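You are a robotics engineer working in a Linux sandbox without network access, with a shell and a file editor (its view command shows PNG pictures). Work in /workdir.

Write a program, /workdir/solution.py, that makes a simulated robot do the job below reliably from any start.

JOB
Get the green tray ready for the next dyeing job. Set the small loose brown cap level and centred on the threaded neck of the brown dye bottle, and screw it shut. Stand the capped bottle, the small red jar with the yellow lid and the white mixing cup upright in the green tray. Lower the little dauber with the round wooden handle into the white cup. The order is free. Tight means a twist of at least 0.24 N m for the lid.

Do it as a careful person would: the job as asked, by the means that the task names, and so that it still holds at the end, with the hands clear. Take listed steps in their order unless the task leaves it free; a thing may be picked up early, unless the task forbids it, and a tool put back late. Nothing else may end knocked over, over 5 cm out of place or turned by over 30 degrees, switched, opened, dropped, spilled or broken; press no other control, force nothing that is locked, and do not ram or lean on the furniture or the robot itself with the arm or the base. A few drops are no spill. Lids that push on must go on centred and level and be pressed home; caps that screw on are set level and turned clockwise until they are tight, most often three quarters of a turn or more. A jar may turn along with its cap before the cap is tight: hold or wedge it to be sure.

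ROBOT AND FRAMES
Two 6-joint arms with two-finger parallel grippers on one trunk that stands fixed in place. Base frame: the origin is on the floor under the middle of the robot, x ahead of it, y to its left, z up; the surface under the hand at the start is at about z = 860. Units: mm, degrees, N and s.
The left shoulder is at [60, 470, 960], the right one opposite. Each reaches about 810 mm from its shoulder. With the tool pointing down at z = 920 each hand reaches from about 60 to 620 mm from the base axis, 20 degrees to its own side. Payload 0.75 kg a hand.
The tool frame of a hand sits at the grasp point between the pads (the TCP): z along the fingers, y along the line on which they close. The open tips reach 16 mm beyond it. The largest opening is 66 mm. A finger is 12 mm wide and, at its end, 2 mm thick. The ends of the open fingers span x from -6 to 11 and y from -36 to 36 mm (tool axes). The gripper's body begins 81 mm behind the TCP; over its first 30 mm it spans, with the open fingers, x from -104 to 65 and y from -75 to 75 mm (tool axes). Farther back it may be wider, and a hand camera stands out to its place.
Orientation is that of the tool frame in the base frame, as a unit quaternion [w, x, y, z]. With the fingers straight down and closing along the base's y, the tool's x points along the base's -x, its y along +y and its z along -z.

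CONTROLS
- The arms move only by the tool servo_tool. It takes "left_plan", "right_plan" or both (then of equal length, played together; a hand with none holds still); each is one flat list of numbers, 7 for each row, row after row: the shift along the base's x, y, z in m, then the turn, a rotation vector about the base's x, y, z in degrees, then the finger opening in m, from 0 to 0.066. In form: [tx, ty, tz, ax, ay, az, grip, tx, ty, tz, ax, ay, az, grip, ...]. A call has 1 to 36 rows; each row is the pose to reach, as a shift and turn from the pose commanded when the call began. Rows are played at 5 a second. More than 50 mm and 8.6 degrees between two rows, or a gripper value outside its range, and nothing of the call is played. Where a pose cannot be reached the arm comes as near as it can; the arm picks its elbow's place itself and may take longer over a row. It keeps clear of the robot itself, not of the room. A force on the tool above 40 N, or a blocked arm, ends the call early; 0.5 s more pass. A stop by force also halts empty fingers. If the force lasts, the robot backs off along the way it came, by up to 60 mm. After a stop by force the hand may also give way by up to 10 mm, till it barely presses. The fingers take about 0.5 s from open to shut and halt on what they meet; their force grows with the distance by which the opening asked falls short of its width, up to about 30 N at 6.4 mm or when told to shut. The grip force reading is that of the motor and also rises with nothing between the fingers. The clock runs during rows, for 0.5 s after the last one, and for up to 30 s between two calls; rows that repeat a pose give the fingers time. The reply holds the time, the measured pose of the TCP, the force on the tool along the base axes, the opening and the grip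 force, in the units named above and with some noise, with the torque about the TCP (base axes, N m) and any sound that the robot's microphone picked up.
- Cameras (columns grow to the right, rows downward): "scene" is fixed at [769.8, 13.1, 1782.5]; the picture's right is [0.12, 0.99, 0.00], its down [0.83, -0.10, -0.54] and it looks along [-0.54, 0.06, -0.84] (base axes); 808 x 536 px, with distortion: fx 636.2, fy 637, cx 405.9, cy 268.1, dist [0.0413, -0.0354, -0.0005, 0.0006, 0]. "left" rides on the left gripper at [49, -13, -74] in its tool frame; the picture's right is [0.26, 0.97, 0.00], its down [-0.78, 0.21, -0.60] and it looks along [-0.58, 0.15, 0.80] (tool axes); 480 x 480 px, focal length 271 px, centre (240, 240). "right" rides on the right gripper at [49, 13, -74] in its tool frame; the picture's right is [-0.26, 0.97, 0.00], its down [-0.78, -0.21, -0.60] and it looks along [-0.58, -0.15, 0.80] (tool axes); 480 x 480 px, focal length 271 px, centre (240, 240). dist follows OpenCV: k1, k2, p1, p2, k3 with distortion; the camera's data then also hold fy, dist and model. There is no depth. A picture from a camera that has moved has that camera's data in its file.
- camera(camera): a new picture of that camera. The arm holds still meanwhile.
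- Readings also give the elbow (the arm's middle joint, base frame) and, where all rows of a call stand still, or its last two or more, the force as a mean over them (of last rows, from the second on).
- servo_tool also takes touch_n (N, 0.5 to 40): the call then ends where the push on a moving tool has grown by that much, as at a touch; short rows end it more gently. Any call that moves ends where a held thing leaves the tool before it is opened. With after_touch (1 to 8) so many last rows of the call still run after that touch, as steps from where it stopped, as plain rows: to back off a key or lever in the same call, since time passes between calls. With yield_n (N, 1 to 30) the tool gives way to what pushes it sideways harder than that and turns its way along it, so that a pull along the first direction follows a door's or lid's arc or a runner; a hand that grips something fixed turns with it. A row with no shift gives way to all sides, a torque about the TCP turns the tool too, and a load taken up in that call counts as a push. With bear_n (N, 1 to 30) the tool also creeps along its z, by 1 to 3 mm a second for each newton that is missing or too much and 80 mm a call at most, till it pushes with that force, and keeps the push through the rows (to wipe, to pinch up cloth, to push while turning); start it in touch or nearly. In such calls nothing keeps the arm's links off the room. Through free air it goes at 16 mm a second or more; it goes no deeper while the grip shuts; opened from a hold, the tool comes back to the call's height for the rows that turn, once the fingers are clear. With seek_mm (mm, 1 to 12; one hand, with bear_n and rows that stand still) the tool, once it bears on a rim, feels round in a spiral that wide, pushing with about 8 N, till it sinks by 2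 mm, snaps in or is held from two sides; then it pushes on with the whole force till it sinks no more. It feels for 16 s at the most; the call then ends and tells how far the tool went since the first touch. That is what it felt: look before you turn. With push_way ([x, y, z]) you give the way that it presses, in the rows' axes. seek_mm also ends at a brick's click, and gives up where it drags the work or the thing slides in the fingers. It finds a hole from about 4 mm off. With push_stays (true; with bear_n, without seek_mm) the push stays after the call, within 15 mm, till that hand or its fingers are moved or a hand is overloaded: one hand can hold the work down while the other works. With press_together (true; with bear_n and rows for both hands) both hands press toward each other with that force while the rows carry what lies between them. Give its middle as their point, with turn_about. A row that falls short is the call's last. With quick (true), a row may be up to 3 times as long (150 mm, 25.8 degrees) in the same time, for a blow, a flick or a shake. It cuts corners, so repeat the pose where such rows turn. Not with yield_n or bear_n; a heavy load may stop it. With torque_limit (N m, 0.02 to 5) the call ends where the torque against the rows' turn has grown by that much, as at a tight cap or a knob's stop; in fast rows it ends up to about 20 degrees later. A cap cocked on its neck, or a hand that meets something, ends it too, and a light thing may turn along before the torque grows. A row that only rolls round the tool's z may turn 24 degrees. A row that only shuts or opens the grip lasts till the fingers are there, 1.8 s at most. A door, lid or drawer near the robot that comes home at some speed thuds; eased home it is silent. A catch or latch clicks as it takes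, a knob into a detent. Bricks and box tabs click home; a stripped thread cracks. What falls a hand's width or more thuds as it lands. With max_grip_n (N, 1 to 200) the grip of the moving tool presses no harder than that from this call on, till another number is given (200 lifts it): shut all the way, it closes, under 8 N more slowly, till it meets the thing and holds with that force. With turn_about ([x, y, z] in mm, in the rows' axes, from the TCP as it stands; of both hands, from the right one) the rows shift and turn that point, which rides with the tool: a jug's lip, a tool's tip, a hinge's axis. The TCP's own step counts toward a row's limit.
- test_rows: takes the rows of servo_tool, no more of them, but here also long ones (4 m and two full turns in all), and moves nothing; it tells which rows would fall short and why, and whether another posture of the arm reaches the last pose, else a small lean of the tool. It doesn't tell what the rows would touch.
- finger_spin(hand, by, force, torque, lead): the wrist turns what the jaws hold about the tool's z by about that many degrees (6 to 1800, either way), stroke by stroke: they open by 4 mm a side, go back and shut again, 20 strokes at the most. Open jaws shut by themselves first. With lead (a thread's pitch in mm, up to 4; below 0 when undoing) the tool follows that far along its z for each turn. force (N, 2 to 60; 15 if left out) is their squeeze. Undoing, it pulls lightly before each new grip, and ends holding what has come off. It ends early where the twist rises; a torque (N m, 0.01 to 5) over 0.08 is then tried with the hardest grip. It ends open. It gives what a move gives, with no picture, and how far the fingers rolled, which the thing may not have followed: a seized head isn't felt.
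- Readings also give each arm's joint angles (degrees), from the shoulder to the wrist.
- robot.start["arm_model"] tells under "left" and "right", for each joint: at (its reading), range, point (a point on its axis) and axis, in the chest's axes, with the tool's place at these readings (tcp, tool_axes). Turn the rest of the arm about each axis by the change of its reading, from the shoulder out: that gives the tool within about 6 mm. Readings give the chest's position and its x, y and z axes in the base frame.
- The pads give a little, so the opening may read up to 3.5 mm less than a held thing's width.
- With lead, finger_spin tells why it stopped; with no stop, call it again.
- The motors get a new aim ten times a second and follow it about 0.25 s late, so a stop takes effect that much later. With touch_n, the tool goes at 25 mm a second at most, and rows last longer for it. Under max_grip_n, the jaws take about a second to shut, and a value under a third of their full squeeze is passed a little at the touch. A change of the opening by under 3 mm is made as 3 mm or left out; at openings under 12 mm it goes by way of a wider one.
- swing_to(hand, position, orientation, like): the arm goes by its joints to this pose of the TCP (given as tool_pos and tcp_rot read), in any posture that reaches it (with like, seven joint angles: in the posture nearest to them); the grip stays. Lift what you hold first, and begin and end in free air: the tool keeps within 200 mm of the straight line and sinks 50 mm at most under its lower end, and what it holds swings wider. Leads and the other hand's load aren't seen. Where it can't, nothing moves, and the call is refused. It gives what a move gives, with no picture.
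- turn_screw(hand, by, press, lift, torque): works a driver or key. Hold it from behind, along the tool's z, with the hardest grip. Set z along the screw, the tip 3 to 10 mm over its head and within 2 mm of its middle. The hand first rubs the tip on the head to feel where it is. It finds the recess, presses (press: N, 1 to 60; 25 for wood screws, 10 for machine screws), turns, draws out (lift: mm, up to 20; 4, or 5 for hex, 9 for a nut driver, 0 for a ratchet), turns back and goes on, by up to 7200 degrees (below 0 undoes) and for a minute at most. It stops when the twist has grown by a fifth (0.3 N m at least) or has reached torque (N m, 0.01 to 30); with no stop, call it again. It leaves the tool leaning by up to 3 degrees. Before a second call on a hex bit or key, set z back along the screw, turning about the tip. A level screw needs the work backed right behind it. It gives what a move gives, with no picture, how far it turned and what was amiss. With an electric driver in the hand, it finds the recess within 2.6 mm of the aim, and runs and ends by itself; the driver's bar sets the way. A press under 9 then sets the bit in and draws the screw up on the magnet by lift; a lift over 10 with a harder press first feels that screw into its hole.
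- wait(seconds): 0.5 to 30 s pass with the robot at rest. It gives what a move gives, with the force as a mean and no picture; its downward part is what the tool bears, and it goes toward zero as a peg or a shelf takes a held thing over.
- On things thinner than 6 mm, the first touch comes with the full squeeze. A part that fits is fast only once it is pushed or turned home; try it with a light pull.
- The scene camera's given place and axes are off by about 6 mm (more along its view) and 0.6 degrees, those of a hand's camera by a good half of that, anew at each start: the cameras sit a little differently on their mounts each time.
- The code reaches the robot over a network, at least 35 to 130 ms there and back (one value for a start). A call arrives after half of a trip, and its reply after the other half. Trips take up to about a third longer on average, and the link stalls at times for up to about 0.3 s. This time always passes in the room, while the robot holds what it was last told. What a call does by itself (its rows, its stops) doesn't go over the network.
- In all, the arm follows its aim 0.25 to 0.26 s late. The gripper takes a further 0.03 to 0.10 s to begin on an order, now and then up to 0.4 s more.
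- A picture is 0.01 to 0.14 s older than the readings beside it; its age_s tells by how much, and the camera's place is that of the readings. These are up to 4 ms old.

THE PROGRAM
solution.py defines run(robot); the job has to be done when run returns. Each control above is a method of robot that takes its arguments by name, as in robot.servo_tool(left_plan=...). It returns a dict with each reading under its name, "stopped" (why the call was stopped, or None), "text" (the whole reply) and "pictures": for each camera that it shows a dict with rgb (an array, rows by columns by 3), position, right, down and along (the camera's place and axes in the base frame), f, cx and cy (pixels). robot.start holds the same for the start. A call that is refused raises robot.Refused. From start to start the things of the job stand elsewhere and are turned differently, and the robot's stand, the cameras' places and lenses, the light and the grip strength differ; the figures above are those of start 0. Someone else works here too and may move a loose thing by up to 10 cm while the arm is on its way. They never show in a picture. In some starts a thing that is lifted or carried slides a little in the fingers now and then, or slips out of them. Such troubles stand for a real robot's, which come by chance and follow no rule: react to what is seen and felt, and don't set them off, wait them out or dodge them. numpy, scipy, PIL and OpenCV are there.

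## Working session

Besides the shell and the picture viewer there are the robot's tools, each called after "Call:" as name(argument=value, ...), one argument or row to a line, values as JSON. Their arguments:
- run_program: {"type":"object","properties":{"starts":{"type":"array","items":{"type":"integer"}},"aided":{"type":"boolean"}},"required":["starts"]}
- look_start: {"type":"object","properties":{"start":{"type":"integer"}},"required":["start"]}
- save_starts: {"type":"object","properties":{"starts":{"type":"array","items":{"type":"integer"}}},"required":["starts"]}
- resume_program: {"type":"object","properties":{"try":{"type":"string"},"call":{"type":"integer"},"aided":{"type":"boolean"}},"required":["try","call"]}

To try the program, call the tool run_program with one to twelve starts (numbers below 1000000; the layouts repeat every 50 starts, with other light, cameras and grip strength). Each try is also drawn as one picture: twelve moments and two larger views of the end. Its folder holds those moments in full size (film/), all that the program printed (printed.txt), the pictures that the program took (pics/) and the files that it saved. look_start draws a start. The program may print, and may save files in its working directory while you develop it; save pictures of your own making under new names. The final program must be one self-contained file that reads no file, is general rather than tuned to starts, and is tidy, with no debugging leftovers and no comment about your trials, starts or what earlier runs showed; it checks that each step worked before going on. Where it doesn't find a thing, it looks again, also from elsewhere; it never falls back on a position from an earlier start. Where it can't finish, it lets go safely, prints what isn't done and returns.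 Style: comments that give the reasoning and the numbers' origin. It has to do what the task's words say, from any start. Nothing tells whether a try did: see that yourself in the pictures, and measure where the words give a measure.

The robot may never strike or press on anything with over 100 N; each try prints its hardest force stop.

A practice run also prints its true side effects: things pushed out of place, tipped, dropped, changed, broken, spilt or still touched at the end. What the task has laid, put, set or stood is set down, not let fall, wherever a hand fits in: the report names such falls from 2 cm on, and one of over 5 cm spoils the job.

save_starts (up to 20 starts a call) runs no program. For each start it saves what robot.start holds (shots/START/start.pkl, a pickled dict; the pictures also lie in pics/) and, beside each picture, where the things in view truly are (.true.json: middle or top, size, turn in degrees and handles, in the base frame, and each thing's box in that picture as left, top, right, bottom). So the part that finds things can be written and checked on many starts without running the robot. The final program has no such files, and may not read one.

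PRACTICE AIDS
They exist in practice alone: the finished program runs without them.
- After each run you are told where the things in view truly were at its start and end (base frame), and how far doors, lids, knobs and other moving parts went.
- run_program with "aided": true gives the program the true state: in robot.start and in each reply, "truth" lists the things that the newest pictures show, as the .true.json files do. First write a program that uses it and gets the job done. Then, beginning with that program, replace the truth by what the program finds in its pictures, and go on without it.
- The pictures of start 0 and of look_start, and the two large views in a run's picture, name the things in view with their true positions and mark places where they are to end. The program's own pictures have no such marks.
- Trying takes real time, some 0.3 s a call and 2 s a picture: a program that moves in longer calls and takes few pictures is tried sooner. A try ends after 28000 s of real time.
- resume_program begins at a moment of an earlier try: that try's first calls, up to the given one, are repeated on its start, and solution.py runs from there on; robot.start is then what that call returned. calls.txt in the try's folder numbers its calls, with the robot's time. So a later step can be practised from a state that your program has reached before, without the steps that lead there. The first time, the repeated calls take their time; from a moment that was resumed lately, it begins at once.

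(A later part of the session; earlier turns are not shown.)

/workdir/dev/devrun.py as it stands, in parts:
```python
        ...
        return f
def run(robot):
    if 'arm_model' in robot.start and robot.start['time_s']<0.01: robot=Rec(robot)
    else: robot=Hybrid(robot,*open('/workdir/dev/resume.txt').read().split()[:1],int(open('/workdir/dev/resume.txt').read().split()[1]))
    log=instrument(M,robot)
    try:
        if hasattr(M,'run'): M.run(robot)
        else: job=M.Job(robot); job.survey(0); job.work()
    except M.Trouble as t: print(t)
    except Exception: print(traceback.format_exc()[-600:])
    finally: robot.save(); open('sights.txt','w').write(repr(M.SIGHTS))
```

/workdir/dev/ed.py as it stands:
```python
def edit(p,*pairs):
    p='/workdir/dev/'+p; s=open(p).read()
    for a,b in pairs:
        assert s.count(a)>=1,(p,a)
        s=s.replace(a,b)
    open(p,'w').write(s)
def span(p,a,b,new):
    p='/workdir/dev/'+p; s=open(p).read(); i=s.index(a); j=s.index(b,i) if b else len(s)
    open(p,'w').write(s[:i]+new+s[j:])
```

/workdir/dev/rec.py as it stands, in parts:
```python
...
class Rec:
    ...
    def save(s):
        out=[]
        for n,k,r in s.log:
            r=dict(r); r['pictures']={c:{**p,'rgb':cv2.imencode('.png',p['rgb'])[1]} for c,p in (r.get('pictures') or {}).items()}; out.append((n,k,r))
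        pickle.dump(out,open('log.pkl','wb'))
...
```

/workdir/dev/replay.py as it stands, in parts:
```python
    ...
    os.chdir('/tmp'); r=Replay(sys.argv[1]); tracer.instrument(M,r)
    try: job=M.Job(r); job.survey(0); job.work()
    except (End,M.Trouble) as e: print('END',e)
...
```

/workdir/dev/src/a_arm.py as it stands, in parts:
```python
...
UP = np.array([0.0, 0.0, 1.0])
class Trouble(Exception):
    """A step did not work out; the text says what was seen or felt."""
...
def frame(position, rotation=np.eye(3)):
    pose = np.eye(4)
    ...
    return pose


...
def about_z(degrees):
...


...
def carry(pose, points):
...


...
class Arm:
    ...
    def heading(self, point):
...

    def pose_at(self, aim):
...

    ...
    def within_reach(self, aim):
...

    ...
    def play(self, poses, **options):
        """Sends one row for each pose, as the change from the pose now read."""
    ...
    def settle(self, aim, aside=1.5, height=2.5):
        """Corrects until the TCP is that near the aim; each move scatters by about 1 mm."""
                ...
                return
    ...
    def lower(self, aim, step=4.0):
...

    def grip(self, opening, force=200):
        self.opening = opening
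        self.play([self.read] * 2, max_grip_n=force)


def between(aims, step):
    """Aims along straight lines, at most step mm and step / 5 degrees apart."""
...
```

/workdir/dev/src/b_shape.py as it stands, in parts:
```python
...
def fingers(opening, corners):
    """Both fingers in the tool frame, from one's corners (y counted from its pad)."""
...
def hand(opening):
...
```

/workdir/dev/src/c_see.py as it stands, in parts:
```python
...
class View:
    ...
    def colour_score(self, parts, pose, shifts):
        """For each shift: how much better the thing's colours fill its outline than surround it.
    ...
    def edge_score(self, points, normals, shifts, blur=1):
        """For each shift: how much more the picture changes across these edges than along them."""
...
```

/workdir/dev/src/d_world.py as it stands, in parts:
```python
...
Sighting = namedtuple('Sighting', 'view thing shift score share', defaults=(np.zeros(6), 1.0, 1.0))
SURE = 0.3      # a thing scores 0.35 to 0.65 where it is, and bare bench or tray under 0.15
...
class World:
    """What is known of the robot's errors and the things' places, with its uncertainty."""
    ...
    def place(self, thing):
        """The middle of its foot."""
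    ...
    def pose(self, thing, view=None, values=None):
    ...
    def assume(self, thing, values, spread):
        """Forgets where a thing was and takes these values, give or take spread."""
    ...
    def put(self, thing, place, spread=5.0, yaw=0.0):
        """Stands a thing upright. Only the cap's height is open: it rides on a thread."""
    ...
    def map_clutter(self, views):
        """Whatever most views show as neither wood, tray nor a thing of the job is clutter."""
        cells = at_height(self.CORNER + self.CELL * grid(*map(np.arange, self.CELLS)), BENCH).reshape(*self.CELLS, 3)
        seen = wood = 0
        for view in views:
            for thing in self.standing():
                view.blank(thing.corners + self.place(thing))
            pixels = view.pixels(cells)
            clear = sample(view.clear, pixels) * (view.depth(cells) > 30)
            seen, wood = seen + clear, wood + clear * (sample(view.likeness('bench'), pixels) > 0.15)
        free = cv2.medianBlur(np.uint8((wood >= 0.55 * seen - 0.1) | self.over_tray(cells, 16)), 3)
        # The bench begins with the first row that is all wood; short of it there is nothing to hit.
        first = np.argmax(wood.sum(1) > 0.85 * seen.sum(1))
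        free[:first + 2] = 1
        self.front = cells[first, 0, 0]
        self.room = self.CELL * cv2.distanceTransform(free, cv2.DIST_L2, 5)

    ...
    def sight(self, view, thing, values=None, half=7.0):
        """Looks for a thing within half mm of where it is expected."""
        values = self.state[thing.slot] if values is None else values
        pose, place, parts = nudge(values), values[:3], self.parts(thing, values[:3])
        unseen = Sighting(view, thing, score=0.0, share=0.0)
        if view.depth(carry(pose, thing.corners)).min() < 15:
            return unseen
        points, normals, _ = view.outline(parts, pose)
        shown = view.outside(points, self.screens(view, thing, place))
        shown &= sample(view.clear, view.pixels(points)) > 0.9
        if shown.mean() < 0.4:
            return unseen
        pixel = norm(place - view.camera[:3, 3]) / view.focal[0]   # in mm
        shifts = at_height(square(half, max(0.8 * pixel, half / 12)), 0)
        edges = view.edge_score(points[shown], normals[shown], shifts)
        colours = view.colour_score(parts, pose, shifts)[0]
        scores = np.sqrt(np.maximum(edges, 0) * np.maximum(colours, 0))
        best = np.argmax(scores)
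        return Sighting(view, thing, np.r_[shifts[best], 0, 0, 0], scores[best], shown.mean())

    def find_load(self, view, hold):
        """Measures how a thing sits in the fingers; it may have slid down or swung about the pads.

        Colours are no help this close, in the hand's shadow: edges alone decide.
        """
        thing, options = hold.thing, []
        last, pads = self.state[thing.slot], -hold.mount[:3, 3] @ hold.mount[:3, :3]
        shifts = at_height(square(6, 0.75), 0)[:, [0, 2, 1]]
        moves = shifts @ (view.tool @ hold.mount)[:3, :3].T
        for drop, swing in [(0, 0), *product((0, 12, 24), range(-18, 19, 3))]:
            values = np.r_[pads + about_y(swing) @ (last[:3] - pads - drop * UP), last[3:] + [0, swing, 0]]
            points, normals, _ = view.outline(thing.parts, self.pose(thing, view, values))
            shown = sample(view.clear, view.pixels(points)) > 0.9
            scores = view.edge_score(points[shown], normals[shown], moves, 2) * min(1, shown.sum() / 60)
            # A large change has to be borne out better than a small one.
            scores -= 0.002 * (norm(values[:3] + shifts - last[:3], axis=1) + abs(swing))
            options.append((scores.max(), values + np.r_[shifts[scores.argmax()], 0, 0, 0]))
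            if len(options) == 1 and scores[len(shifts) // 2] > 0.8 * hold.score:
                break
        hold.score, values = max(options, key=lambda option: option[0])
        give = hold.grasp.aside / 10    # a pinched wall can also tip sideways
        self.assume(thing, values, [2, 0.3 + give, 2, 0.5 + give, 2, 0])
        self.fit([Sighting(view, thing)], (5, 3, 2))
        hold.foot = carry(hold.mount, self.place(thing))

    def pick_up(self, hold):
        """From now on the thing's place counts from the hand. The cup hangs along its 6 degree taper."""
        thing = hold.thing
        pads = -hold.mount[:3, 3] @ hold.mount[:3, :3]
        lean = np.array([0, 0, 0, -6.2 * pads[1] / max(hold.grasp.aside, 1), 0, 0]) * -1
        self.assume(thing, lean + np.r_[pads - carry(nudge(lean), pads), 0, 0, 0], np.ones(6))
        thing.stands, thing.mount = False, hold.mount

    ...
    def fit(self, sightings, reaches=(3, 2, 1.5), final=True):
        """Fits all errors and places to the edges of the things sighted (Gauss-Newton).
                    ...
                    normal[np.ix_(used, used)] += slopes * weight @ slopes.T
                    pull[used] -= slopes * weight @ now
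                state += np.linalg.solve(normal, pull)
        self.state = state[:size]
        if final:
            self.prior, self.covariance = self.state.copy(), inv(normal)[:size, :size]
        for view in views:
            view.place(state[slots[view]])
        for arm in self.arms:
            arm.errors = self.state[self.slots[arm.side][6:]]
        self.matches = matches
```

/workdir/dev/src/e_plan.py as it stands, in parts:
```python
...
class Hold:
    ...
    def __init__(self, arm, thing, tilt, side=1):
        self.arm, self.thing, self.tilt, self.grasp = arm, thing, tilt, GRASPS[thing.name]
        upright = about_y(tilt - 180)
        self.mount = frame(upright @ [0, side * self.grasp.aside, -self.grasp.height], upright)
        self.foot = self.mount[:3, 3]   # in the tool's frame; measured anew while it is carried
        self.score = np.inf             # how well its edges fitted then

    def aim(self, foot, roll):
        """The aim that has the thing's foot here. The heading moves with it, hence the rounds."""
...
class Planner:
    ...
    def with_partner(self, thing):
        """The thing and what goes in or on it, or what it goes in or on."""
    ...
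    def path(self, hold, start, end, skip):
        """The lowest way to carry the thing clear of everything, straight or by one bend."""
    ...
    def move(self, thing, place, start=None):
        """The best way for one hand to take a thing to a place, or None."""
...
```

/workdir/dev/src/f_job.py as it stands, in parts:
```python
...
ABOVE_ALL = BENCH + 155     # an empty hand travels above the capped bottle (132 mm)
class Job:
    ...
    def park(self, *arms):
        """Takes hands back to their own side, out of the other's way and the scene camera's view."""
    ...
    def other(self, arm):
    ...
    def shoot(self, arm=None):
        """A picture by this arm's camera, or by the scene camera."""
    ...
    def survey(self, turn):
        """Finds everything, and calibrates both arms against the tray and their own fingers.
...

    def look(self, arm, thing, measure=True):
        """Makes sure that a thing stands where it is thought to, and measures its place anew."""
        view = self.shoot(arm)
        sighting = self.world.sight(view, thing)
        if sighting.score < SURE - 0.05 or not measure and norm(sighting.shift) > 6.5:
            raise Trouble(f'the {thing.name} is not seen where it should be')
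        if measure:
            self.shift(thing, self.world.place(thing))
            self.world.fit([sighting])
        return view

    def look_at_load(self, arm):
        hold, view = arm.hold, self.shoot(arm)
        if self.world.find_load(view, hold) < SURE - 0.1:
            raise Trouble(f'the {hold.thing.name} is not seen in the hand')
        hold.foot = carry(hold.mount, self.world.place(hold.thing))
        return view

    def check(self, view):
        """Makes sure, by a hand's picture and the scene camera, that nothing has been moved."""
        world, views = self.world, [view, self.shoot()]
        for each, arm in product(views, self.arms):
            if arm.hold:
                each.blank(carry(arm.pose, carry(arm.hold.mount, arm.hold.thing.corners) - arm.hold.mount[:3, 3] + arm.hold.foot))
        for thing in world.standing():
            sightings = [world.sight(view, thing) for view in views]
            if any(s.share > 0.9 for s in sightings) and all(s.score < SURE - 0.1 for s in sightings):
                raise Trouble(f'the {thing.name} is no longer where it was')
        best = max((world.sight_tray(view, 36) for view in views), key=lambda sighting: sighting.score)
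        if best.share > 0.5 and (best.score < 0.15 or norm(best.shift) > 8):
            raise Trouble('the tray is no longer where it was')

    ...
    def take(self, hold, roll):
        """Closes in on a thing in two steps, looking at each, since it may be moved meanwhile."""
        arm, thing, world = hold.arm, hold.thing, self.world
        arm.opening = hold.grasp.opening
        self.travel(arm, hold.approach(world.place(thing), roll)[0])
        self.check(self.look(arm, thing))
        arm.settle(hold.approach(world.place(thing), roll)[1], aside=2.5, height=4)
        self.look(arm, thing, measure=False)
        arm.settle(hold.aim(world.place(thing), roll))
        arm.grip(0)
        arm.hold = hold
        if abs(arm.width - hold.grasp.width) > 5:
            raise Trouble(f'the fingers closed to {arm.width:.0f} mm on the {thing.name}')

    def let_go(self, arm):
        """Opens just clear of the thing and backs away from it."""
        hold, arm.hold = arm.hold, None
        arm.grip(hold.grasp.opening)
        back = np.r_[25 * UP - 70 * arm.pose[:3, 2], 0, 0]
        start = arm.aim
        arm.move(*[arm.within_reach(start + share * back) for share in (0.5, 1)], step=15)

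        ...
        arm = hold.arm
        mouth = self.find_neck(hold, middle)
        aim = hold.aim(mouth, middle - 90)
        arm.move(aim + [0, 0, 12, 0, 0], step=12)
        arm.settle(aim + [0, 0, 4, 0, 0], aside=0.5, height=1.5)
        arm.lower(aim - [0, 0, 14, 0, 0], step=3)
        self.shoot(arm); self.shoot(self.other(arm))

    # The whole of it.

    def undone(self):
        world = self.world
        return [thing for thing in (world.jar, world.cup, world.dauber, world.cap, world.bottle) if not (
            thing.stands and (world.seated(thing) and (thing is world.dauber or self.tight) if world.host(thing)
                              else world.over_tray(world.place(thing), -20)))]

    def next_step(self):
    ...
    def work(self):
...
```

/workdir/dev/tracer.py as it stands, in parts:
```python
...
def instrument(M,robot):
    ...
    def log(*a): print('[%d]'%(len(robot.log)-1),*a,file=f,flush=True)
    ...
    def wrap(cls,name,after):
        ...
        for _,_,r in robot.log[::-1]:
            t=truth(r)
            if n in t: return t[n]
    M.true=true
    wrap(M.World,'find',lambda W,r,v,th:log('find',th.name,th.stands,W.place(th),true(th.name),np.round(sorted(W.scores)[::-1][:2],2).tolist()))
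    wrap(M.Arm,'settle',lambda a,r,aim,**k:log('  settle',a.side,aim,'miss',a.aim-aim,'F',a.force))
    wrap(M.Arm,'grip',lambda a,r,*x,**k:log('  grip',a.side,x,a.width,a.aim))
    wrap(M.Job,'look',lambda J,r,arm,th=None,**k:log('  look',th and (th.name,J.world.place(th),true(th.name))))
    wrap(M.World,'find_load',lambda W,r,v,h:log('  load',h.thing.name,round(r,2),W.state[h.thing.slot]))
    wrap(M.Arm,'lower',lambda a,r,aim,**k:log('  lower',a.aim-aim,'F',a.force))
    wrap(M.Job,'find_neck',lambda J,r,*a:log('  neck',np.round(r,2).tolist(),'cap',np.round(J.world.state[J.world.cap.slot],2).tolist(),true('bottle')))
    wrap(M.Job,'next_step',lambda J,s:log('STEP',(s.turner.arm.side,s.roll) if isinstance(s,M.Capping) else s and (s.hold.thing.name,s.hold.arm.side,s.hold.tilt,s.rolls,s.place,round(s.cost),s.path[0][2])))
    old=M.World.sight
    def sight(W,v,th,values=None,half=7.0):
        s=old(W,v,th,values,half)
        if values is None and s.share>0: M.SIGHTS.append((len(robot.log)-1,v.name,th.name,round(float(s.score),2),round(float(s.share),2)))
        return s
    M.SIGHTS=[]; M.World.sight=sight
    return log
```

View /workdir/dev/v.png

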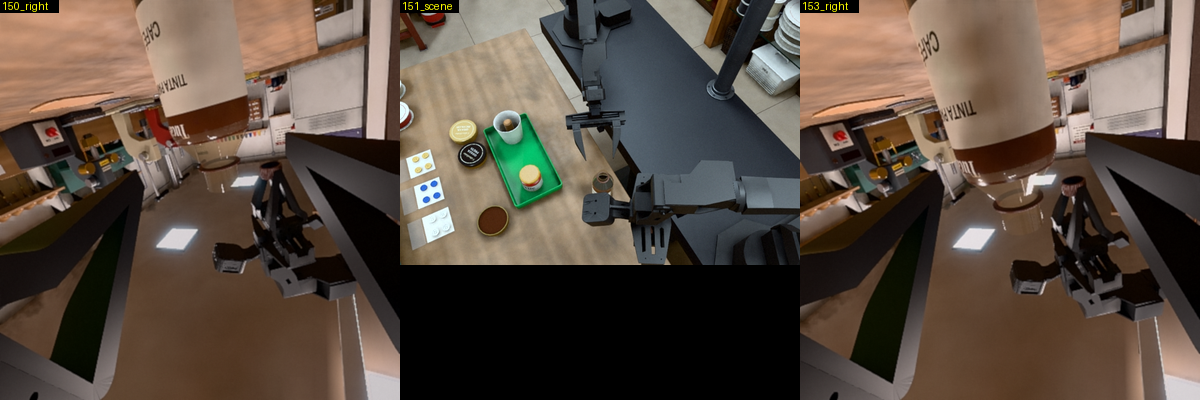

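```bash
cd /workdir/dev; python3 - <<'E'
from ed import *
edit('src/d_world.py',
 ("""        edges = view.edge_score(points[shown], normals[shown], shifts)
        colours = view.colour_score(parts, pose, shifts)[0]
        scores = np.sqrt(np.maximum(edges, 0) * np.maximum(colours, 0))
        best = np.argmax(scores)
        return Sighting(view, thing, np.r_[shifts[best], 0, 0, 0], scores[best], shown.mean())
""","""        edges = np.maximum(0, view.edge_score(points[shown], normals[shown], shifts, np.clip(0.7 / pixel, 1, 2)))
        colours = np.maximum(0, view.colour_score(parts, pose, shifts)[0])
        best = np.argmax(edges * colours ** 0.3)    # edges tell the place more sharply
        return Sighting(view, thing, np.r_[shifts[best], 0, 0, 0], np.sqrt(edges * colours)[best], shown.mean())
"""),
 ("""        self.fit([Sighting(view, thing)], (5, 3, 2))
""","""        self.fit([Sighting(view, thing)], (5, 3, 2), final=False)
        # The same sight over and over must not wear into the calibration.
        self.prior[thing.slot] = self.state[thing.slot]
        self.state = self.prior.copy()
"""),
 ("""        for view in views:
            view.place(state[slots[view]])
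        for arm in self.arms:
            arm.errors = self.state[self.slots[arm.side][6:]]
""","""            for arm in self.arms:
                arm.errors = self.state[self.slots[arm.side][6:]]
        for view in views:
            view.place(state[slots[view]])
"""),
 ("np.array([0, 0, 0, -6.2 * pads[1] / max(hold.grasp.aside, 1), 0, 0]) * -1","np.array([0, 0, 0, 5 * pads[1] / max(hold.grasp.aside, 1), 0, 0])"),
 ("The cup hangs along its 6 degree taper","The cup hangs by its taper, 5 degrees askew"))
edit('src/e_plan.py',("fitted then\n","fitted then\n        self.trail = []                 # the way it came: places of its foot, and rolls\n"))
edit('src/a_arm.py',("    def grip(self",'''    def roll(self, degrees, step=20.0, pitch=0.0, **options):
        """Turns the wrist alone, sinking by pitch mm a turn."""
        turns = np.linspace(0, degrees, int(abs(degrees) / step) + 2)[1:]
        self.play([frame(-UP * pitch * turn / 360) @ self.read @ frame(np.zeros(3), about_z(turn))
                   for turn in turns], **options)

    def grip(self'''))
span('src/f_job.py',"    def look(self","    def check(self",'''    def look(self, arm, thing, measure=True):
        """Makes sure that a thing stands where it is thought to, and measures its place anew."""
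        view = self.shoot(arm)
        sighting = self.world.sight(view, thing, half=7 if measure else 4)
        if sighting.score < SURE - 0.08:
            raise Trouble(f'the {thing.name} is not seen where it should be')
        if measure:
            self.shift(thing, self.world.place(thing))
            self.world.fit([sighting])
        return view

    def look_at_load(self, arm):
        self.feel_load(arm)
        view = self.shoot(arm)
        self.world.find_load(view, arm.hold)
        return view

    def feel_load(self, arm):
        if not arm.holds():
            raise Trouble(f'the fingers are {arm.width:.0f} mm apart: they do not hold the {arm.hold.thing.name}')

''')
edit('src/a_arm.py',("    def grip(self",'''    def holds(self):
        """Is the opening that of the thing? The pads give by up to 3.5 mm (task sheet)."""
        width = self.hold.grasp.width
        return abs(self.width - width) < min(4.5, 0.6 * width)

    def grip(self'''))
edit('src/f_job.py',("""        if abs(arm.width - hold.grasp.width) > 5:
            raise Trouble(f'the fingers closed to {arm.width:.0f} mm on the {thing.name}')
""","""        self.feel_load(arm)
"""))
span('src/f_job.py',"    def let_go(self","    # The whole of it",'''    def back_off(self, arm):
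        start, back = arm.aim, np.r_[25 * UP - 70 * arm.pose[:3, 2], 0, 0]
        arm.move(*[arm.within_reach(start + share * back) for share in (0.5, 1)], step=15)

    def let_go(self, arm):
        hold, arm.hold = arm.hold, None
        arm.grip(hold.grasp.opening)
        self.back_off(arm)

    def lift(self, hold, roll):
        """Notes that the thing, with what rides on it, has left its place; returns the riders' offsets."""
        world = self.world
        load = {each: world.place(each) - world.place(hold.thing) for each in self.planner.with_partner(hold.thing)}
        hold.trail = [(world.place(hold.thing), roll)]
        for each in load:
            each.stands = False
        world.pick_up(hold)
        return load

    def carry_to(self, hold, foot, roll):
        """One leg of a carry. If the thing has slid down, the hand first rises to make up for it."""
        arm, aim = hold.arm, hold.arm.within_reach(hold.aim(foot, roll))
        if arm.aim[2] < aim[2] - 6:
            arm.move(arm.within_reach(np.r_[arm.aim[:2], aim[2], arm.aim[3:]]), step=12)
        arm.move(aim, step=20)
        hold.trail.append((foot, roll))

    def set_down(self, hold, place, roll):
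        """Lowers the load by feel and returns where its foot is."""
        arm, aim = hold.arm, hold.aim(place, roll)
        if arm.aim[2] > aim[2] + 24:
            arm.settle(arm.within_reach(np.r_[aim[:2], arm.aim[2], aim[3:]]), aside=2.5, height=5)
            arm.move(aim + [0, 0, 12, 0, 0], step=12)
        arm.lower(aim - [0, 0, 12, 0, 0])
        return np.r_[carry(arm.pose, hold.foot)[:2], place[2]]

    def bring(self, move):
        hold, arm = move.hold, move.hold.arm
        self.park(self.other(arm))
        self.take(hold, move.rolls[0])
        load = self.lift(hold, move.rolls[0])
        # In short legs: each makes up for the arm's changing sag and for any slide in the fingers.
        for foot, roll in [(carry(arm.pose_at(aim), hold.foot), aim[4]) for aim in move.path[:1] + between(move.path, 70)]:
            self.carry_to(hold, foot, roll)
            view = self.look_at_load(arm)
        self.check(view)
        foot = self.set_down(hold, move.place, move.rolls[1])
        for each, offset in load.items():
            self.world.put(each, foot + offset)
        self.let_go(arm)
        self.look(arm, hold.thing)

    def recover(self):
        """After trouble: takes any load back the way it came, sets it down, and frees both hands."""
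        for arm in sorted(self.arms, key=lambda arm: not (arm.hold and arm.hold.thing is self.world.cap)):
            hold = arm.hold
            if hold and arm.holds() and not hold.thing.stands:
                home, *trail = hold.trail
                for foot, roll in trail[::-1]:
                    self.carry_to(hold, foot, roll)
                self.set_down(hold, *home)
            if hold:
                self.let_go(arm)
            elif arm.aim[2] < ABOVE_ALL - 30:
                self.back_off(arm)

    # The cap.

    def screw(self, plan):
        world, hold = self.world, plan.turner
        turner, steadier, bottle = hold.arm, plan.steadier.arm, world.bottle
        # At this roll the turning hand's camera, its lowest part, is farthest from the other hand.
        middle = (turner.heading(world.place(bottle)) - steadier.heading(world.place(bottle)) + 360) % 360 - 180
        self.park(steadier)
        self.take(hold, plan.roll)
        self.lift(hold, plan.roll)
        self.carry_to(hold, hold.trail[0][0] + UP * 160, plan.roll)
        self.carry_to(hold, world.place(bottle) + [0, 170 * np.sign(turner.shoulder[1]), 160], 0)
        self.take(plan.steadier, 0)
        self.seat(hold, middle)
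        self.tighten(hold)
        self.let_go(turner)
        self.look(turner, world.cap)
        self.park(turner)
        self.let_go(steadier)
        self.look(steadier, bottle)

    def find_neck(self, hold, middle):
        """Measures the neck and the cap in the same pictures, from three sides, so most errors cancel."""
        world, arm, views = self.world, hold.arm, []
        for roll in (middle + 90, middle, middle - 90):
            self.carry_to(hold, world.place(world.bottle) + UP * (NECK_TOP + 60), roll)
            views.append(self.look_at_load(arm))
        sightings = [world.sight(view, world.bottle) for view in views]
        if max(sighting.score for sighting in sightings) < SURE - 0.05:
            raise Trouble('the bottle is not seen under the cap')
        shift = np.average([sighting.shift for sighting in sightings], 0, [sighting.score for sighting in sightings])
        world.assume(world.neck, np.r_[world.place(world.bottle), 0, 0, 0] + shift, [3, 3, 1.5, 0, 0, 0])
        world.fit([Sighting(view, world.neck) for view in views], (4, 3, 2, 1.5))
        return world.place(world.neck) + UP * NECK_TOP

    def seat(self, hold, middle):
        arm, world = hold.arm, self.world
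        for _ in range(4):
            mouth = self.find_neck(hold, middle)
            aim = hold.aim(mouth, middle - 90)
            arm.move(aim + [0, 0, 12, 0, 0], step=12)
            arm.settle(aim + [0, 0, 4, 0, 0], aside=0.5, height=1.5)
            arm.lower(aim - [0, 0, 14, 0, 0], step=3)
            if arm.aim[2] < aim[2] - 6:
                world.put(world.cap, carry(arm.pose, hold.foot))
                return
            arm.move(aim + [0, 0, 12, 0, 0], step=6)
        raise Trouble('the cap does not go onto the neck')

    def tighten(self, hold):
        arm = hold.arm
        for _ in range(4):
            start = arm.aim[4]
            arm.roll(180, step=6, pitch=4, torque_limit=0.35)
            if arm.stopped:
                self.tight = True
                return
            arm.grip(40)
            arm.roll(start - arm.aim[4])
            arm.grip(0)
        raise Trouble('the cap does not get tight')

''')
s=open('src/f_job.py').read()+'''

def run(robot):
    job = Job(robot)
    for turn in range(4):
        try:
            job.recover()
            job.survey(turn)
            job.work()
            job.park(*job.arms)
            break
        except Trouble as trouble:
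            print(trouble)
    print('undone:', [thing.name for thing in job.undone()])
'''
open('src/f_job.py','w').write(s)
edit('tracer.py',("h.thing.name,round(r,2),W.state[h.thing.slot]))","h.thing.name,round(h.score,2),W.state[h.thing.slot][:5]))\n    wrap(M.Arm,'roll',lambda a,r,d,**k:log('  roll',round(d),a.aim,'M',a.moment.round(2).tolist(),'F',a.force,a.stopped and a.stopped[:110]))"),
 ("    old=M.World.sight\n","""    LOADS=M.LOADS=[]; oldfl=M.World.find_load
    def fl(W,v,h):
        LOADS.append(dict(call=len(robot.log)-1,thing=h.thing.name,side=h.arm.side,tilt=h.tilt,hand=int(np.sign(h.mount[1,3])) or 1,state=W.state.copy(),cov=W.covariance.copy())); return oldfl(W,v,h)
    M.World.find_load=fl
    old=M.World.sight
"""))
edit('devrun.py',("finally: robot.save();","finally: robot.save(); pickle.dump(M.LOADS,open('loads.pkl','wb'));"))
edit('replay.py',("try: job=M.Job(r); job.survey(0); job.work()","try: M.run(r)"))
E
python3 replay.py 015_start7 | tail -3
cat > show.sh <<'E'
#!/bin/bash
# show.sh RUN pattern starts...
r=$1; p=$2; shift; shift
for s in "$@"; do echo "== $s"; grep -E "$p" /workdir/runs/${r}_start$s/log.txt | sed 's/array//g; s/np.float64//g; s/  */ /g' | cut -c1-${W:-190}; done
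E
chmod +x show.sh
```

```text
[31]   settle left [370.1 234.6 893.   30.    0. ] miss [ 0.3  0.4  0.2 -0.1 -0.1] F [ 1.6 -1.4  0.8]
[32]   grip left (0,) 49.1 [370.9 235.3 893.1  29.9   0.1]
```

Call:
run_program(
  starts=[0,7,5,9],
  aided=true,
)

```text
start 0: the program ran to its end; ended at 659 s after 339 calls; force stops 0; side effects: none; picture: runs/016_start0/film.png
truly, at the start (base frame, mm): leather dye bottle middle [355.0, 27.0, 924.0], turned -163.0 degrees; finished work tray top [405.0, -159.0, 863.0], turned 90.0 degrees; shoe cream jar middle [382.0, 179.0, 890.0], turned -92.0 degrees; mixing cup middle [264.0, -266.0, 898.0], turned 52.0 degrees; polish dauber middle [293.0, -118.0, 895.0], turned -147.0 degrees; finished work tray middle [405.0, -159.0, 872.0], turned 90.0 degrees; polish tin middle [520.0, -314.0, 872.0], turned -25.0 degrees; polish tin middle [520.0, -229.0, 872.0], turned -61.0 degrees; lid middle [260.0, -59.0, 868.0], turned 90.0 degrees; dusty shoe middle [551.0, 620.0, 902.0], turned -86.0 degrees; buckle drawer middle [385.0, 535.0, 740.0], slid to 0.0 (shut 0.0, open 336.0)
truly, at the end (base frame, mm): leather dye bottle middle [405.0, -79.0, 928.0], turned -174.0 degrees; shoe cream jar middle [406.0, -156.0, 894.0], turned -142.0 degrees; mixing cup middle [403.0, -232.0, 902.0], turned 55.0 degrees; polish dauber middle [404.0, -231.0, 903.0], turned -168.0 degrees; dusty shoe middle [551.0, 620.0, 902.0], turned -86.0 degrees; polish tin middle [520.0, -314.0, 872.0], turned -25.0 degrees; polish tin middle [520.0, -229.0, 872.0], turned -61.0 degrees; finished work tray middle [405.0, -159.0, 872.0], turned 90.0 degrees; lid middle [405.0, -79.0, 988.0], turned -69.0 degrees
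truly, parts that move: buckle drawer slides from 0 (shut) to 336 (open) mm: 0 at the start, 0 to 0 on the way, 0 at the end; brush drawer slides from 0 (shut) to 336 (open) mm: 0 at the start, 0 to 0 on the way, 0 at the end; polish drawer slides from 0 (shut) to 336 (open) mm: 0 at the start, 0 to 0 on the way, 0 at the end; sealer timer dial turns from 0 (shut) to 180 (open) degrees: 0 at the start, 0 to 0 on the way, 0 at the end; dye drawer slides from 0 (shut) to 336 (open) mm: 0 at the start, 0 to 0 on the way, 0 at the end; heel tip drawer slides from 0 (shut) to 336 (open) mm: 0 at the start, 0 to 0 on the way, 0 at the end
the jar is not seen where it should be
undone: []

start 7: the program ran to its end; ended at 373 s after 195 calls; force stops 0; side effects: none; picture: runs/016_start7/film.png
truly, at the start (base frame, mm): leather dye bottle middle [310.0, 148.0, 924.0], turned 47.0 degrees; finished work tray top [455.0, -48.0, 863.0], turned 90.0 degrees; shoe cream jar middle [370.0, 237.0, 890.0], turned 139.0 degrees; mixing cup middle [429.0, -241.0, 898.0], turned -67.0 degrees; polish dauber middle [300.0, -25.0, 895.0], turned -98.0 degrees; lid middle [310.0, 52.0, 868.0], turned 90.0 degrees; finished work tray middle [455.0, -48.0, 872.0], turned 90.0 degrees; open polish tin middle [580.0, 82.0, 867.0], turned -90.0 degrees; polish tin middle [570.0, -118.0, 872.0], turned -61.0 degrees; polish tin middle [570.0, -203.0, 872.0], turned -25.0 degrees; brush drawer middle [435.0, -253.0, 740.0], slid to 0.0 (shut 0.0, open 336.0); polish drawer middle [435.0, 216.0, 740.0], slid to 0.0 (shut 0.0, open 336.0)
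truly, at the end (base frame, mm): leather dye bottle middle [455.0, -48.0, 928.0], turned 44.0 degrees; finished work tray top [455.0, -48.0, 863.0], turned 90.0 degrees; shoe cream jar middle [454.0, 33.0, 894.0], turned 130.0 degrees; mixing cup middle [452.0, -123.0, 902.0], turned -56.0 degrees; polish dauber middle [453.0, -121.0, 903.0], turned -116.0 degrees
truly, parts that move: brush drawer slides from 0 (shut) to 336 (open) mm: 0 at the start, 0 to 0 on the way, 0 at the end; polish drawer slides from 0 (shut) to 336 (open) mm: 0 at the start, 0 to 0 on the way, 0 at the end; sealer timer dial turns from 0 (shut) to 180 (open) degrees: 0 at the start, 0 to 0 on the way, 0 at the end; sealer arm turns from 0 (shut) to 38 (open) degrees: -0 at the start, -0 to -0 on the way, -0 at the end; dye drawer slides from 0 (shut) to 336 (open) mm: 0 at the start, 0 to 0 on the way, 0 at the end
undone: []

start 5: the program ran to its end; ended at 454 s after 241 calls; force stops 0; side effects: dye bottle is still touched; picture: runs/016_start5/film.png
truly, at the start (base frame, mm): leather dye bottle middle [364.0, 177.0, 924.0], turned -110.0 degrees; finished work tray top [505.0, -37.0, 863.0], turned 90.0 degrees; shoe cream jar middle [444.0, 291.0, 890.0], turned -3.0 degrees; mixing cup middle [350.0, -210.0, 898.0], turned -146.0 degrees; polish dauber middle [340.0, 3.0, 895.0], turned 29.0 degrees; lid middle [360.0, 63.0, 868.0], turned 90.0 degrees; finished work tray middle [505.0, -37.0, 872.0], turned 90.0 degrees; polish tin middle [620.0, -107.0, 872.0], turned -61.0 degrees
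truly, at the end (base frame, mm): leather dye bottle middle [366.0, 54.0, 970.0], turned -123.0 degrees; finished work tray top [505.0, -37.0, 863.0], turned 90.0 degrees; shoe cream jar middle [505.0, 44.0, 894.0], turned -42.0 degrees; mixing cup middle [502.0, -118.0, 902.0], turned -151.0 degrees; polish dauber middle [503.0, -117.0, 903.0], turned 10.0 degrees; lid middle [365.0, 56.0, 1030.0], turned 56.0 degrees; finished work tray middle [505.0, -37.0, 872.0], turned 90.0 degrees; open polish tin middle [630.0, 93.0, 867.0], turned -90.0 degrees; polish tin middle [620.0, -107.0, 872.0], turned -61.0 degrees; polish tin middle [620.0, -192.0, 872.0], turned -25.0 degrees; button pack middle [770.0, 33.0, 863.0], turned -91.0 degrees; button pack middle [770.0, -62.0, 863.0], turned -92.0 degrees; brush drawer middle [485.0, -303.0, 740.0], slid to 0.0 (shut 0.0, open 336.0)
truly, parts that move: polish drawer slides from 0 (shut) to 336 (open) mm: 0 at the start, 0 to 0 on the way, 0 at the end; dye drawer slides from 0 (shut) to 336 (open) mm: 0 at the start, 0 to 0 on the way, 0 at the end; brush drawer slides from 0 (shut) to 336 (open) mm: 0 at the start, 0 to 0 on the way, 0 at the end; sealer timer dial turns from 0 (shut) to 180 (open) degrees: 0 at the start, 0 to 0 on the way, 0 at the end; foil stamper switch turns from 0 (shut) to 70 (open) degrees: 0 at the start, 0 to 0 on the way, 0 at the end; sealer arm turns from 0 (shut) to 38 (open) degrees: -0 at the start, -0 to -0 on the way, -0 at the end
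the jar is not seen where it should be
r/dev/src/a_arm.py", line 166, in play
    self.note(self.robot.servo_tool(**{self.side + '_plan': [float(v) for v in rows]}, **options))
              ~~~~~~~~~~~~~~~~~~~~~^^^^^^^^^^^^^^^^^^^^^^^^^^^^^^^^^^^^^^^^^^^^^^^^^^^^^^^^^^^^^^
  File "/workdir/dev/rec.py", line 7, in f
    r=getattr(s.r,n)(**k); s.log.append((n,k,r)); s.last=r; return r
           ~~~~~~~~~~~~^^
Refused: row 1 steps farther than a row can; nothing moved

start 9: the program ran to its end; ended at 343 s after 201 calls; force stops 3, the hardest at 47 N; side effects: dye bottle is still touched; dye bottle/cap is still touched; picture: runs/016_start9/film.png
truly, at the start (base frame, mm): leather dye bottle middle [346.0, -21.0, 924.0], turned -147.0 degrees; finished work tray top [405.0, -226.0, 863.0], turned 90.0 degrees; shoe cream jar middle [344.0, 73.0, 890.0], turned 163.0 degrees; mixing cup middle [238.0, -404.0, 898.0], turned -39.0 degrees; polish dauber middle [218.0, -274.0, 895.0], turned 11.0 degrees; finished work tray middle [405.0, -226.0, 872.0], turned 90.0 degrees; lid middle [260.0, -126.0, 868.0], turned 90.0 degrees; dusty shoe middle [551.0, 620.0, 902.0], turned -86.0 degrees; polish tin middle [520.0, -381.0, 872.0], turned -25.0 degrees; polish tin middle [520.0, -296.0, 872.0], turned -61.0 degrees
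truly, at the end (base frame, mm): leather dye bottle middle [278.0, -239.0, 926.0], turned -157.0 degrees; finished work tray top [405.0, -226.0, 863.0], turned 90.0 degrees; shoe cream jar middle [406.0, -222.0, 894.0], turned 122.0 degrees; mixing cup middle [405.0, -296.0, 902.0], turned -20.0 degrees; polish dauber middle [407.0, -296.0, 903.0], turned -13.0 degrees; lid middle [278.0, -164.0, 1026.0], turned 93.0 degrees; finished work tray middle [405.0, -226.0, 872.0], turned 90.0 degrees; polish tin middle [520.0, -296.0, 872.0], turned -61.0 degrees; open polish tin middle [530.0, -96.0, 867.0], turned -90.0 degrees; polish tin middle [520.0, -381.0, 872.0], turned -25.0 degrees; button pack middle [670.0, -156.0, 863.0], turned -91.0 degrees; button pack middle [670.0, -251.0, 863.0], turned -92.0 degrees; button pack middle [670.0, -346.0, 863.0], turned -91.0 degrees
truly, parts that move: brush drawer slides from 0 (shut) to 336 (open) mm: 0 at the start, 0 to 0 on the way, 0 at the end; sealer timer dial turns from 0 (shut) to 180 (open) degrees: 0 at the start, 0 to 0 on the way, 0 at the end; buckle drawer slides from 0 (shut) to 336 (open) mm: 0 at the start, 0 to 0 on the way, 0 at the end; heel tip drawer slides from 0 (shut) to 336 (open) mm: 0 at the start, 0 to 0 on the way, 0 at the end; polish drawer slides from 0 (shut) to 336 (open) mm: 0 at the start, 0 to 0 on the way, 0 at the end; dye drawer slides from 0 (shut) to 336 (open) mm: 0 at the start, 0 to 0 on the way, 0 at the end
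the bottle is not seen where it should be
the right arm was stopped: stopped in row 15 (right hand): the force on the tool passed its limit at 45 N (the readings are from after the stop) (hand on the other arm); the commanded pose is now the measured one
the right arm was stopped: stopped in row 16 (right hand): the force on the tool passed its limit at 47 N (the readings are from after the stop) (hand on the other arm); the commanded pose is now the measured one
the right arm was stopped: stopped in row 15 (right hand): the force on the tool passed its limit at 47 N (the readings are from after the stop) (hand on the other arm); the commanded pose is now the measured one
undone: ['cap', 'bottle']
```

```bash
cd /workdir/dev; ls; wc -l src/*.py; cat src/a_arm.py
```

```text
__pycache__
ba.pkl
ba.py
cal.pkl
cal2.pkl
calx.pkl
devrun.py
dump.py
ed.py
kin.py
loads.py
loadtest.py
m0.png
m12.png
m18.png
m6.png
mont.py
mot.py
o1.txt
o2.txt
off.py
offs.pkl
pick.py
rec.py
replay.py
show.sh
shp.py
shp2.py
src
summ.py
t1.py
t10.py
t11.py
t12.py
t13.py
t14.py
t15.py
t16.py
t17.py
t18.py
t2.py
t3.py
t4.py
t5.py
t6.py
t7.py
t8.py
t9.py
tracer.py
v.png
vis.py
  247 src/a_arm.py
   86 src/b_shape.py
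  190 src/c_see.py
  306 src/d_world.py
  192 src/e_plan.py
  338 src/f_job.py
 1359 total
import numpy as np
import cv2
from numpy.linalg import inv, norm
from scipy.spatial.transform import Rotation

BENCH = 860.0       # height of the bench top (task sheet)
WIDE = 66.0         # largest finger opening (task sheet)
UP = np.array([0.0, 0.0, 1.0])


class Trouble(Exception):
    """A step did not work out; the text says what was seen or felt."""


# ---------------------------------------------------------------- geometry

def frame(position, rotation=np.eye(3)):
    pose = np.eye(4)
    pose[:3, :3], pose[:3, 3] = rotation, position
    return pose


def nudge(change):
    """The pose of a small change: a shift, then a rotation vector in degrees."""
    return frame(change[:3], cv2.Rodrigues(np.radians(change[3:6]))[0])


def about_z(degrees):
    c, s = np.cos(np.radians(degrees)), np.sin(np.radians(degrees))
    return np.array([[c, -s, 0], [s, c, 0], [0, 0, 1]])


def about_y(degrees):
    c, s = np.cos(np.radians(degrees)), np.sin(np.radians(degrees))
    return np.array([[c, 0, s], [0, 1, 0], [-s, 0, c]])


def carry(pose, points):
    return points @ pose[:3, :3].T + pose[:3, 3]


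def angle(y, x):
    return np.degrees(np.arctan2(y, x))


def grid(xs, ys):
    return np.stack(np.meshgrid(xs, ys, indexing='ij'), -1).reshape(-1, 2)


def square(half, step):
    """Offsets on a square grid around zero."""
    ticks = np.arange(-round(half / step), round(half / step) + 1) * step
    return grid(ticks, ticks)


# -------------------------------------------------------------------- arms

class Arm:
    """One arm. It is sent to aims: [x, y, z, tilt, roll] of the true TCP.

    The tool always stays in the upright plane through the shoulder. Tilt 0 is
    straight down and 90 level, away from the shoulder; roll is about the tool.
    """

    # The upper arm is cranked: its line from shoulder to elbow runs 60 mm
    # aside in 300 mm (arm model).
    CRANK = 11.31
    # Measured friction: how far each joint trails its command, in degrees.
    TRAIL = np.array([0.1, 1.0, 0.55, 0.25, 0.3, 0.1])

    def __init__(self, robot, side):
        self.robot, self.side = robot, side
        model = robot.start['arm_model'][side]
        points = np.array(model['point'] + [model['tcp']])[[1, 3, 5, 7]]
        self.shoulder = points[0] + robot.start['chest position']
        self.links = norm(np.diff(points, axis=0), axis=1)
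        # One arm is the other's mirror image, so its twisting joints count backwards.
        up = np.sign(model['axis'][0][2])
        self.signs = np.array([up, 1, 1, up, 1, up])
        self.errors = np.zeros(12)   # true minus read: six joint angles, then the pose of the arm's foot
        self.opening = WIDE
        self.hold = None    # how it grips something, if it does
        self.note(robot.start)
        self.camera = inv(self.read) @ camera_frame(robot.start['pictures'][side])

    def note(self, reply):
        def reading(name):
            return np.array(reply[f'{self.side}_{name}'], float)
        turn = Rotation.from_quat(np.roll(reading('tcp_rot'), -1))
        self.read = frame(reading('tool_pos'), turn.as_matrix())
        self.joints = np.delete(reading('joint angles'), 2) * self.signs
        self.width = float(reading('width'))
        self.elbow = reading('elbow')
        self.force, self.moment = reading('ft_force'), reading('moment')
        self.stopped = reply.get('stopped')
        self.text = reply.get('text')

    def forward(self, joints):
        upper = about_z(joints[0]) @ about_y(joints[1] + self.CRANK)
        fore = upper @ about_y(joints[2] - self.CRANK)
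        tool = fore @ about_z(joints[3]) @ about_y(joints[4]) @ about_z(joints[5])
        return frame(self.shoulder + self.links @ [upper[:, 2], fore[:, 2], tool[:, 2]], tool)

    def stand(self, errors):
        """From the arm's own idea of the room to the true room."""
        return frame(self.shoulder) @ nudge(errors[6:]) @ frame(-self.shoulder)

    def truly(self, joints, read, errors):
        """Where the tool is when it is read at this pose, given the arm's errors."""
        return self.stand(errors) @ self.forward(joints + errors[:6]) @ inv(self.forward(joints)) @ read

    def heading(self, point):
        return angle(point[1] - self.shoulder[1], point[0] - self.shoulder[0])

    def pose_at(self, aim):
        return frame(aim[:3], about_z(self.heading(aim)) @ about_y(180 - aim[3]) @ about_z(aim[4]))

    def wrist_at(self, aim):
        """From the shoulder to the wrist: outwards and upwards."""
        tilt = np.radians(aim[3])
        return np.array([norm(aim[:2] - self.shoulder[:2]) - self.links[2] * np.sin(tilt),
                         aim[2] - self.shoulder[2] + self.links[2] * np.cos(tilt)])

    def joints_at(self, aim):
        wrist = self.wrist_at(aim)
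        a, b = self.links[:2]
        bend = np.arccos(np.clip((wrist @ wrist - a * a - b * b) / (2 * a * b), -1, 1))
        lean = angle(*wrist) - angle(b * np.sin(bend), a + b * np.cos(bend))
        bend = np.degrees(bend)
        return np.array([self.heading(aim), lean - self.CRANK, bend + self.CRANK,
                         0, 180 - aim[3] - lean - bend, aim[4]])

    def reaches(self, aim):
        """Is the aim well inside the joints' ranges (arm model)?

        With the wrist over 580 mm out the elbow is so straight that its
        friction alone reads as the 40 N that stop a move.
        """
        wrist, joints = self.wrist_at(aim), self.joints_at(aim)
        return wrist[0] > 100 and norm(wrist) < 580 and joints[1] < 66 and -100 < joints[4] < 120

    def within_reach(self, aim):
        """The aim with as much more tilt as it takes to reach it."""
        leaning = [aim + [0, 0, 0, more, 0] for more in range(0, 80, 3)]
        return next(filter(self.reaches, leaning), aim)

    @property
    def pose(self):
        return self.truly(self.joints, self.read, self.errors)

    @property
    def aim(self):
        own = inv(self.stand(self.errors)) @ self.pose
        local = about_z(-self.heading(own[:3, 3])) @ own[:3, :3]
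        tilt = angle(local[0, 2], -local[2, 2])
        rolled = about_y(tilt - 180) @ local
        return np.r_[self.pose[:3, 3], tilt, angle(rolled[1, 0], rolled[0, 0])]

    def play(self, poses, **options):
        """Sends one row for each pose, as the change from the pose now read."""
        rows = []
        for pose in poses:
            turn = Rotation.from_matrix(pose[:3, :3] @ self.read[:3, :3].T)
            rows += [*(pose[:3, 3] - self.read[:3, 3]) / 1000, *turn.as_rotvec(degrees=True),
                     self.opening / 1000]
        self.note(self.robot.servo_tool(**{self.side + '_plan': [float(v) for v in rows]}, **options))

    def follow(self, aims, **options):
        """Runs through closely spaced aims.

        Each joint is led by most of what it trails (all of it would overshoot).
        The last row takes the lead back, so every call starts unstrained.
        """
        own, path = inv(self.stand(self.errors)), [self.joints]
        for aim in aims:
            joints = self.joints_at(np.r_[carry(own, aim[:3]), aim[3:]]) - self.errors[:6]
            # A row may turn by 8.6 degrees, and the lead takes up to 3 of them.
            turn = Rotation.from_matrix((inv(self.forward(path[-1])) @ self.forward(joints))[:3, :3])
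            path += list(np.linspace(path[-1], joints, int(np.degrees(turn.magnitude()) / 5.5) + 2)[1:])
        for first in range(1, len(path), 30):
            poses, lead, mark = [], np.zeros(6), self.joints
            for joints in path[first:first + 30]:
                moving = abs(joints - mark) > 0.1   # the readings' step
                lead = np.where(moving, 0.8 * self.TRAIL * np.sign(joints - mark), lead)
                mark = np.where(moving, joints, mark)
                poses.append(self.forward(joints + lead))
            self.play(poses + poses[-1:] * 2 + [self.forward(joints)], **options)
            if self.stopped:
                return

    def move(self, *aims, step=25.0):
        """Goes in straight lines through the aims, step mm a row."""
        self.follow(between([self.aim, *aims], step))
        if self.stopped:
            raise Trouble(f'the {self.side} arm was stopped: {self.stopped}')

    def settle(self, aim, aside=1.5, height=2.5):
        """Corrects until the TCP is that near the aim; each move scatters by about 1 mm."""
        for _ in range(8):
            miss = self.aim - aim
            if norm(miss[:2]) < aside and abs(miss[2]) < height and norm(miss[3:]) < 1.5:
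                return
            self.move(aim, step=10)

    def lower(self, aim, step=4.0):
        """Goes down step by step till the tool lags by 5 mm, or is at the aim.

        The joints are springs of 1 to 3 N/mm, so that lag is a gentle push; it
        tells of a touch more surely than the force, which is full of friction.
        """
        lag = 0.0
        for _ in range(20):
            height = self.aim[2]
            if height < aim[2] + 1 or lag > 5:
                break
            self.move(np.r_[aim[:2], height - step, aim[3:]], step=step / 2)
            lag = max(0.0, lag + step - (height - self.aim[2]) - 0.5)

    def roll(self, degrees, step=20.0, pitch=0.0, **options):
        """Turns the wrist alone, sinking by pitch mm a turn."""
        turns = np.linspace(0, degrees, int(abs(degrees) / step) + 2)[1:]
        self.play([frame(-UP * pitch * turn / 360) @ self.read @ frame(np.zeros(3), about_z(turn))
                   for turn in turns], **options)

    def holds(self):
        """Is the opening that of the thing? The pads give by up to 3.5 mm (task sheet)."""
        width = self.hold.grasp.width
        return abs(self.width - width) < min(4.5, 0.6 * width)

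    def grip(self, opening, force=200):
        self.opening = opening
        self.play([self.read] * 2, max_grip_n=force)


def between(aims, step):
    """Aims along straight lines, at most step mm and step / 5 degrees apart."""
    path = []
    for start, end in zip(aims, aims[1:]):
        change = end - start
        count = int(np.ceil(max(norm(change[:3]), 5 * norm(change[3:]), 0.1) / step))
        path += [start + change * (k + 1) / count for k in range(count)]
    return path


def camera_frame(picture):
    axes = np.transpose([picture['right'], picture['down'], picture['along']])
    return frame(picture['position'], Rotation.from_matrix(axes).as_matrix())
```

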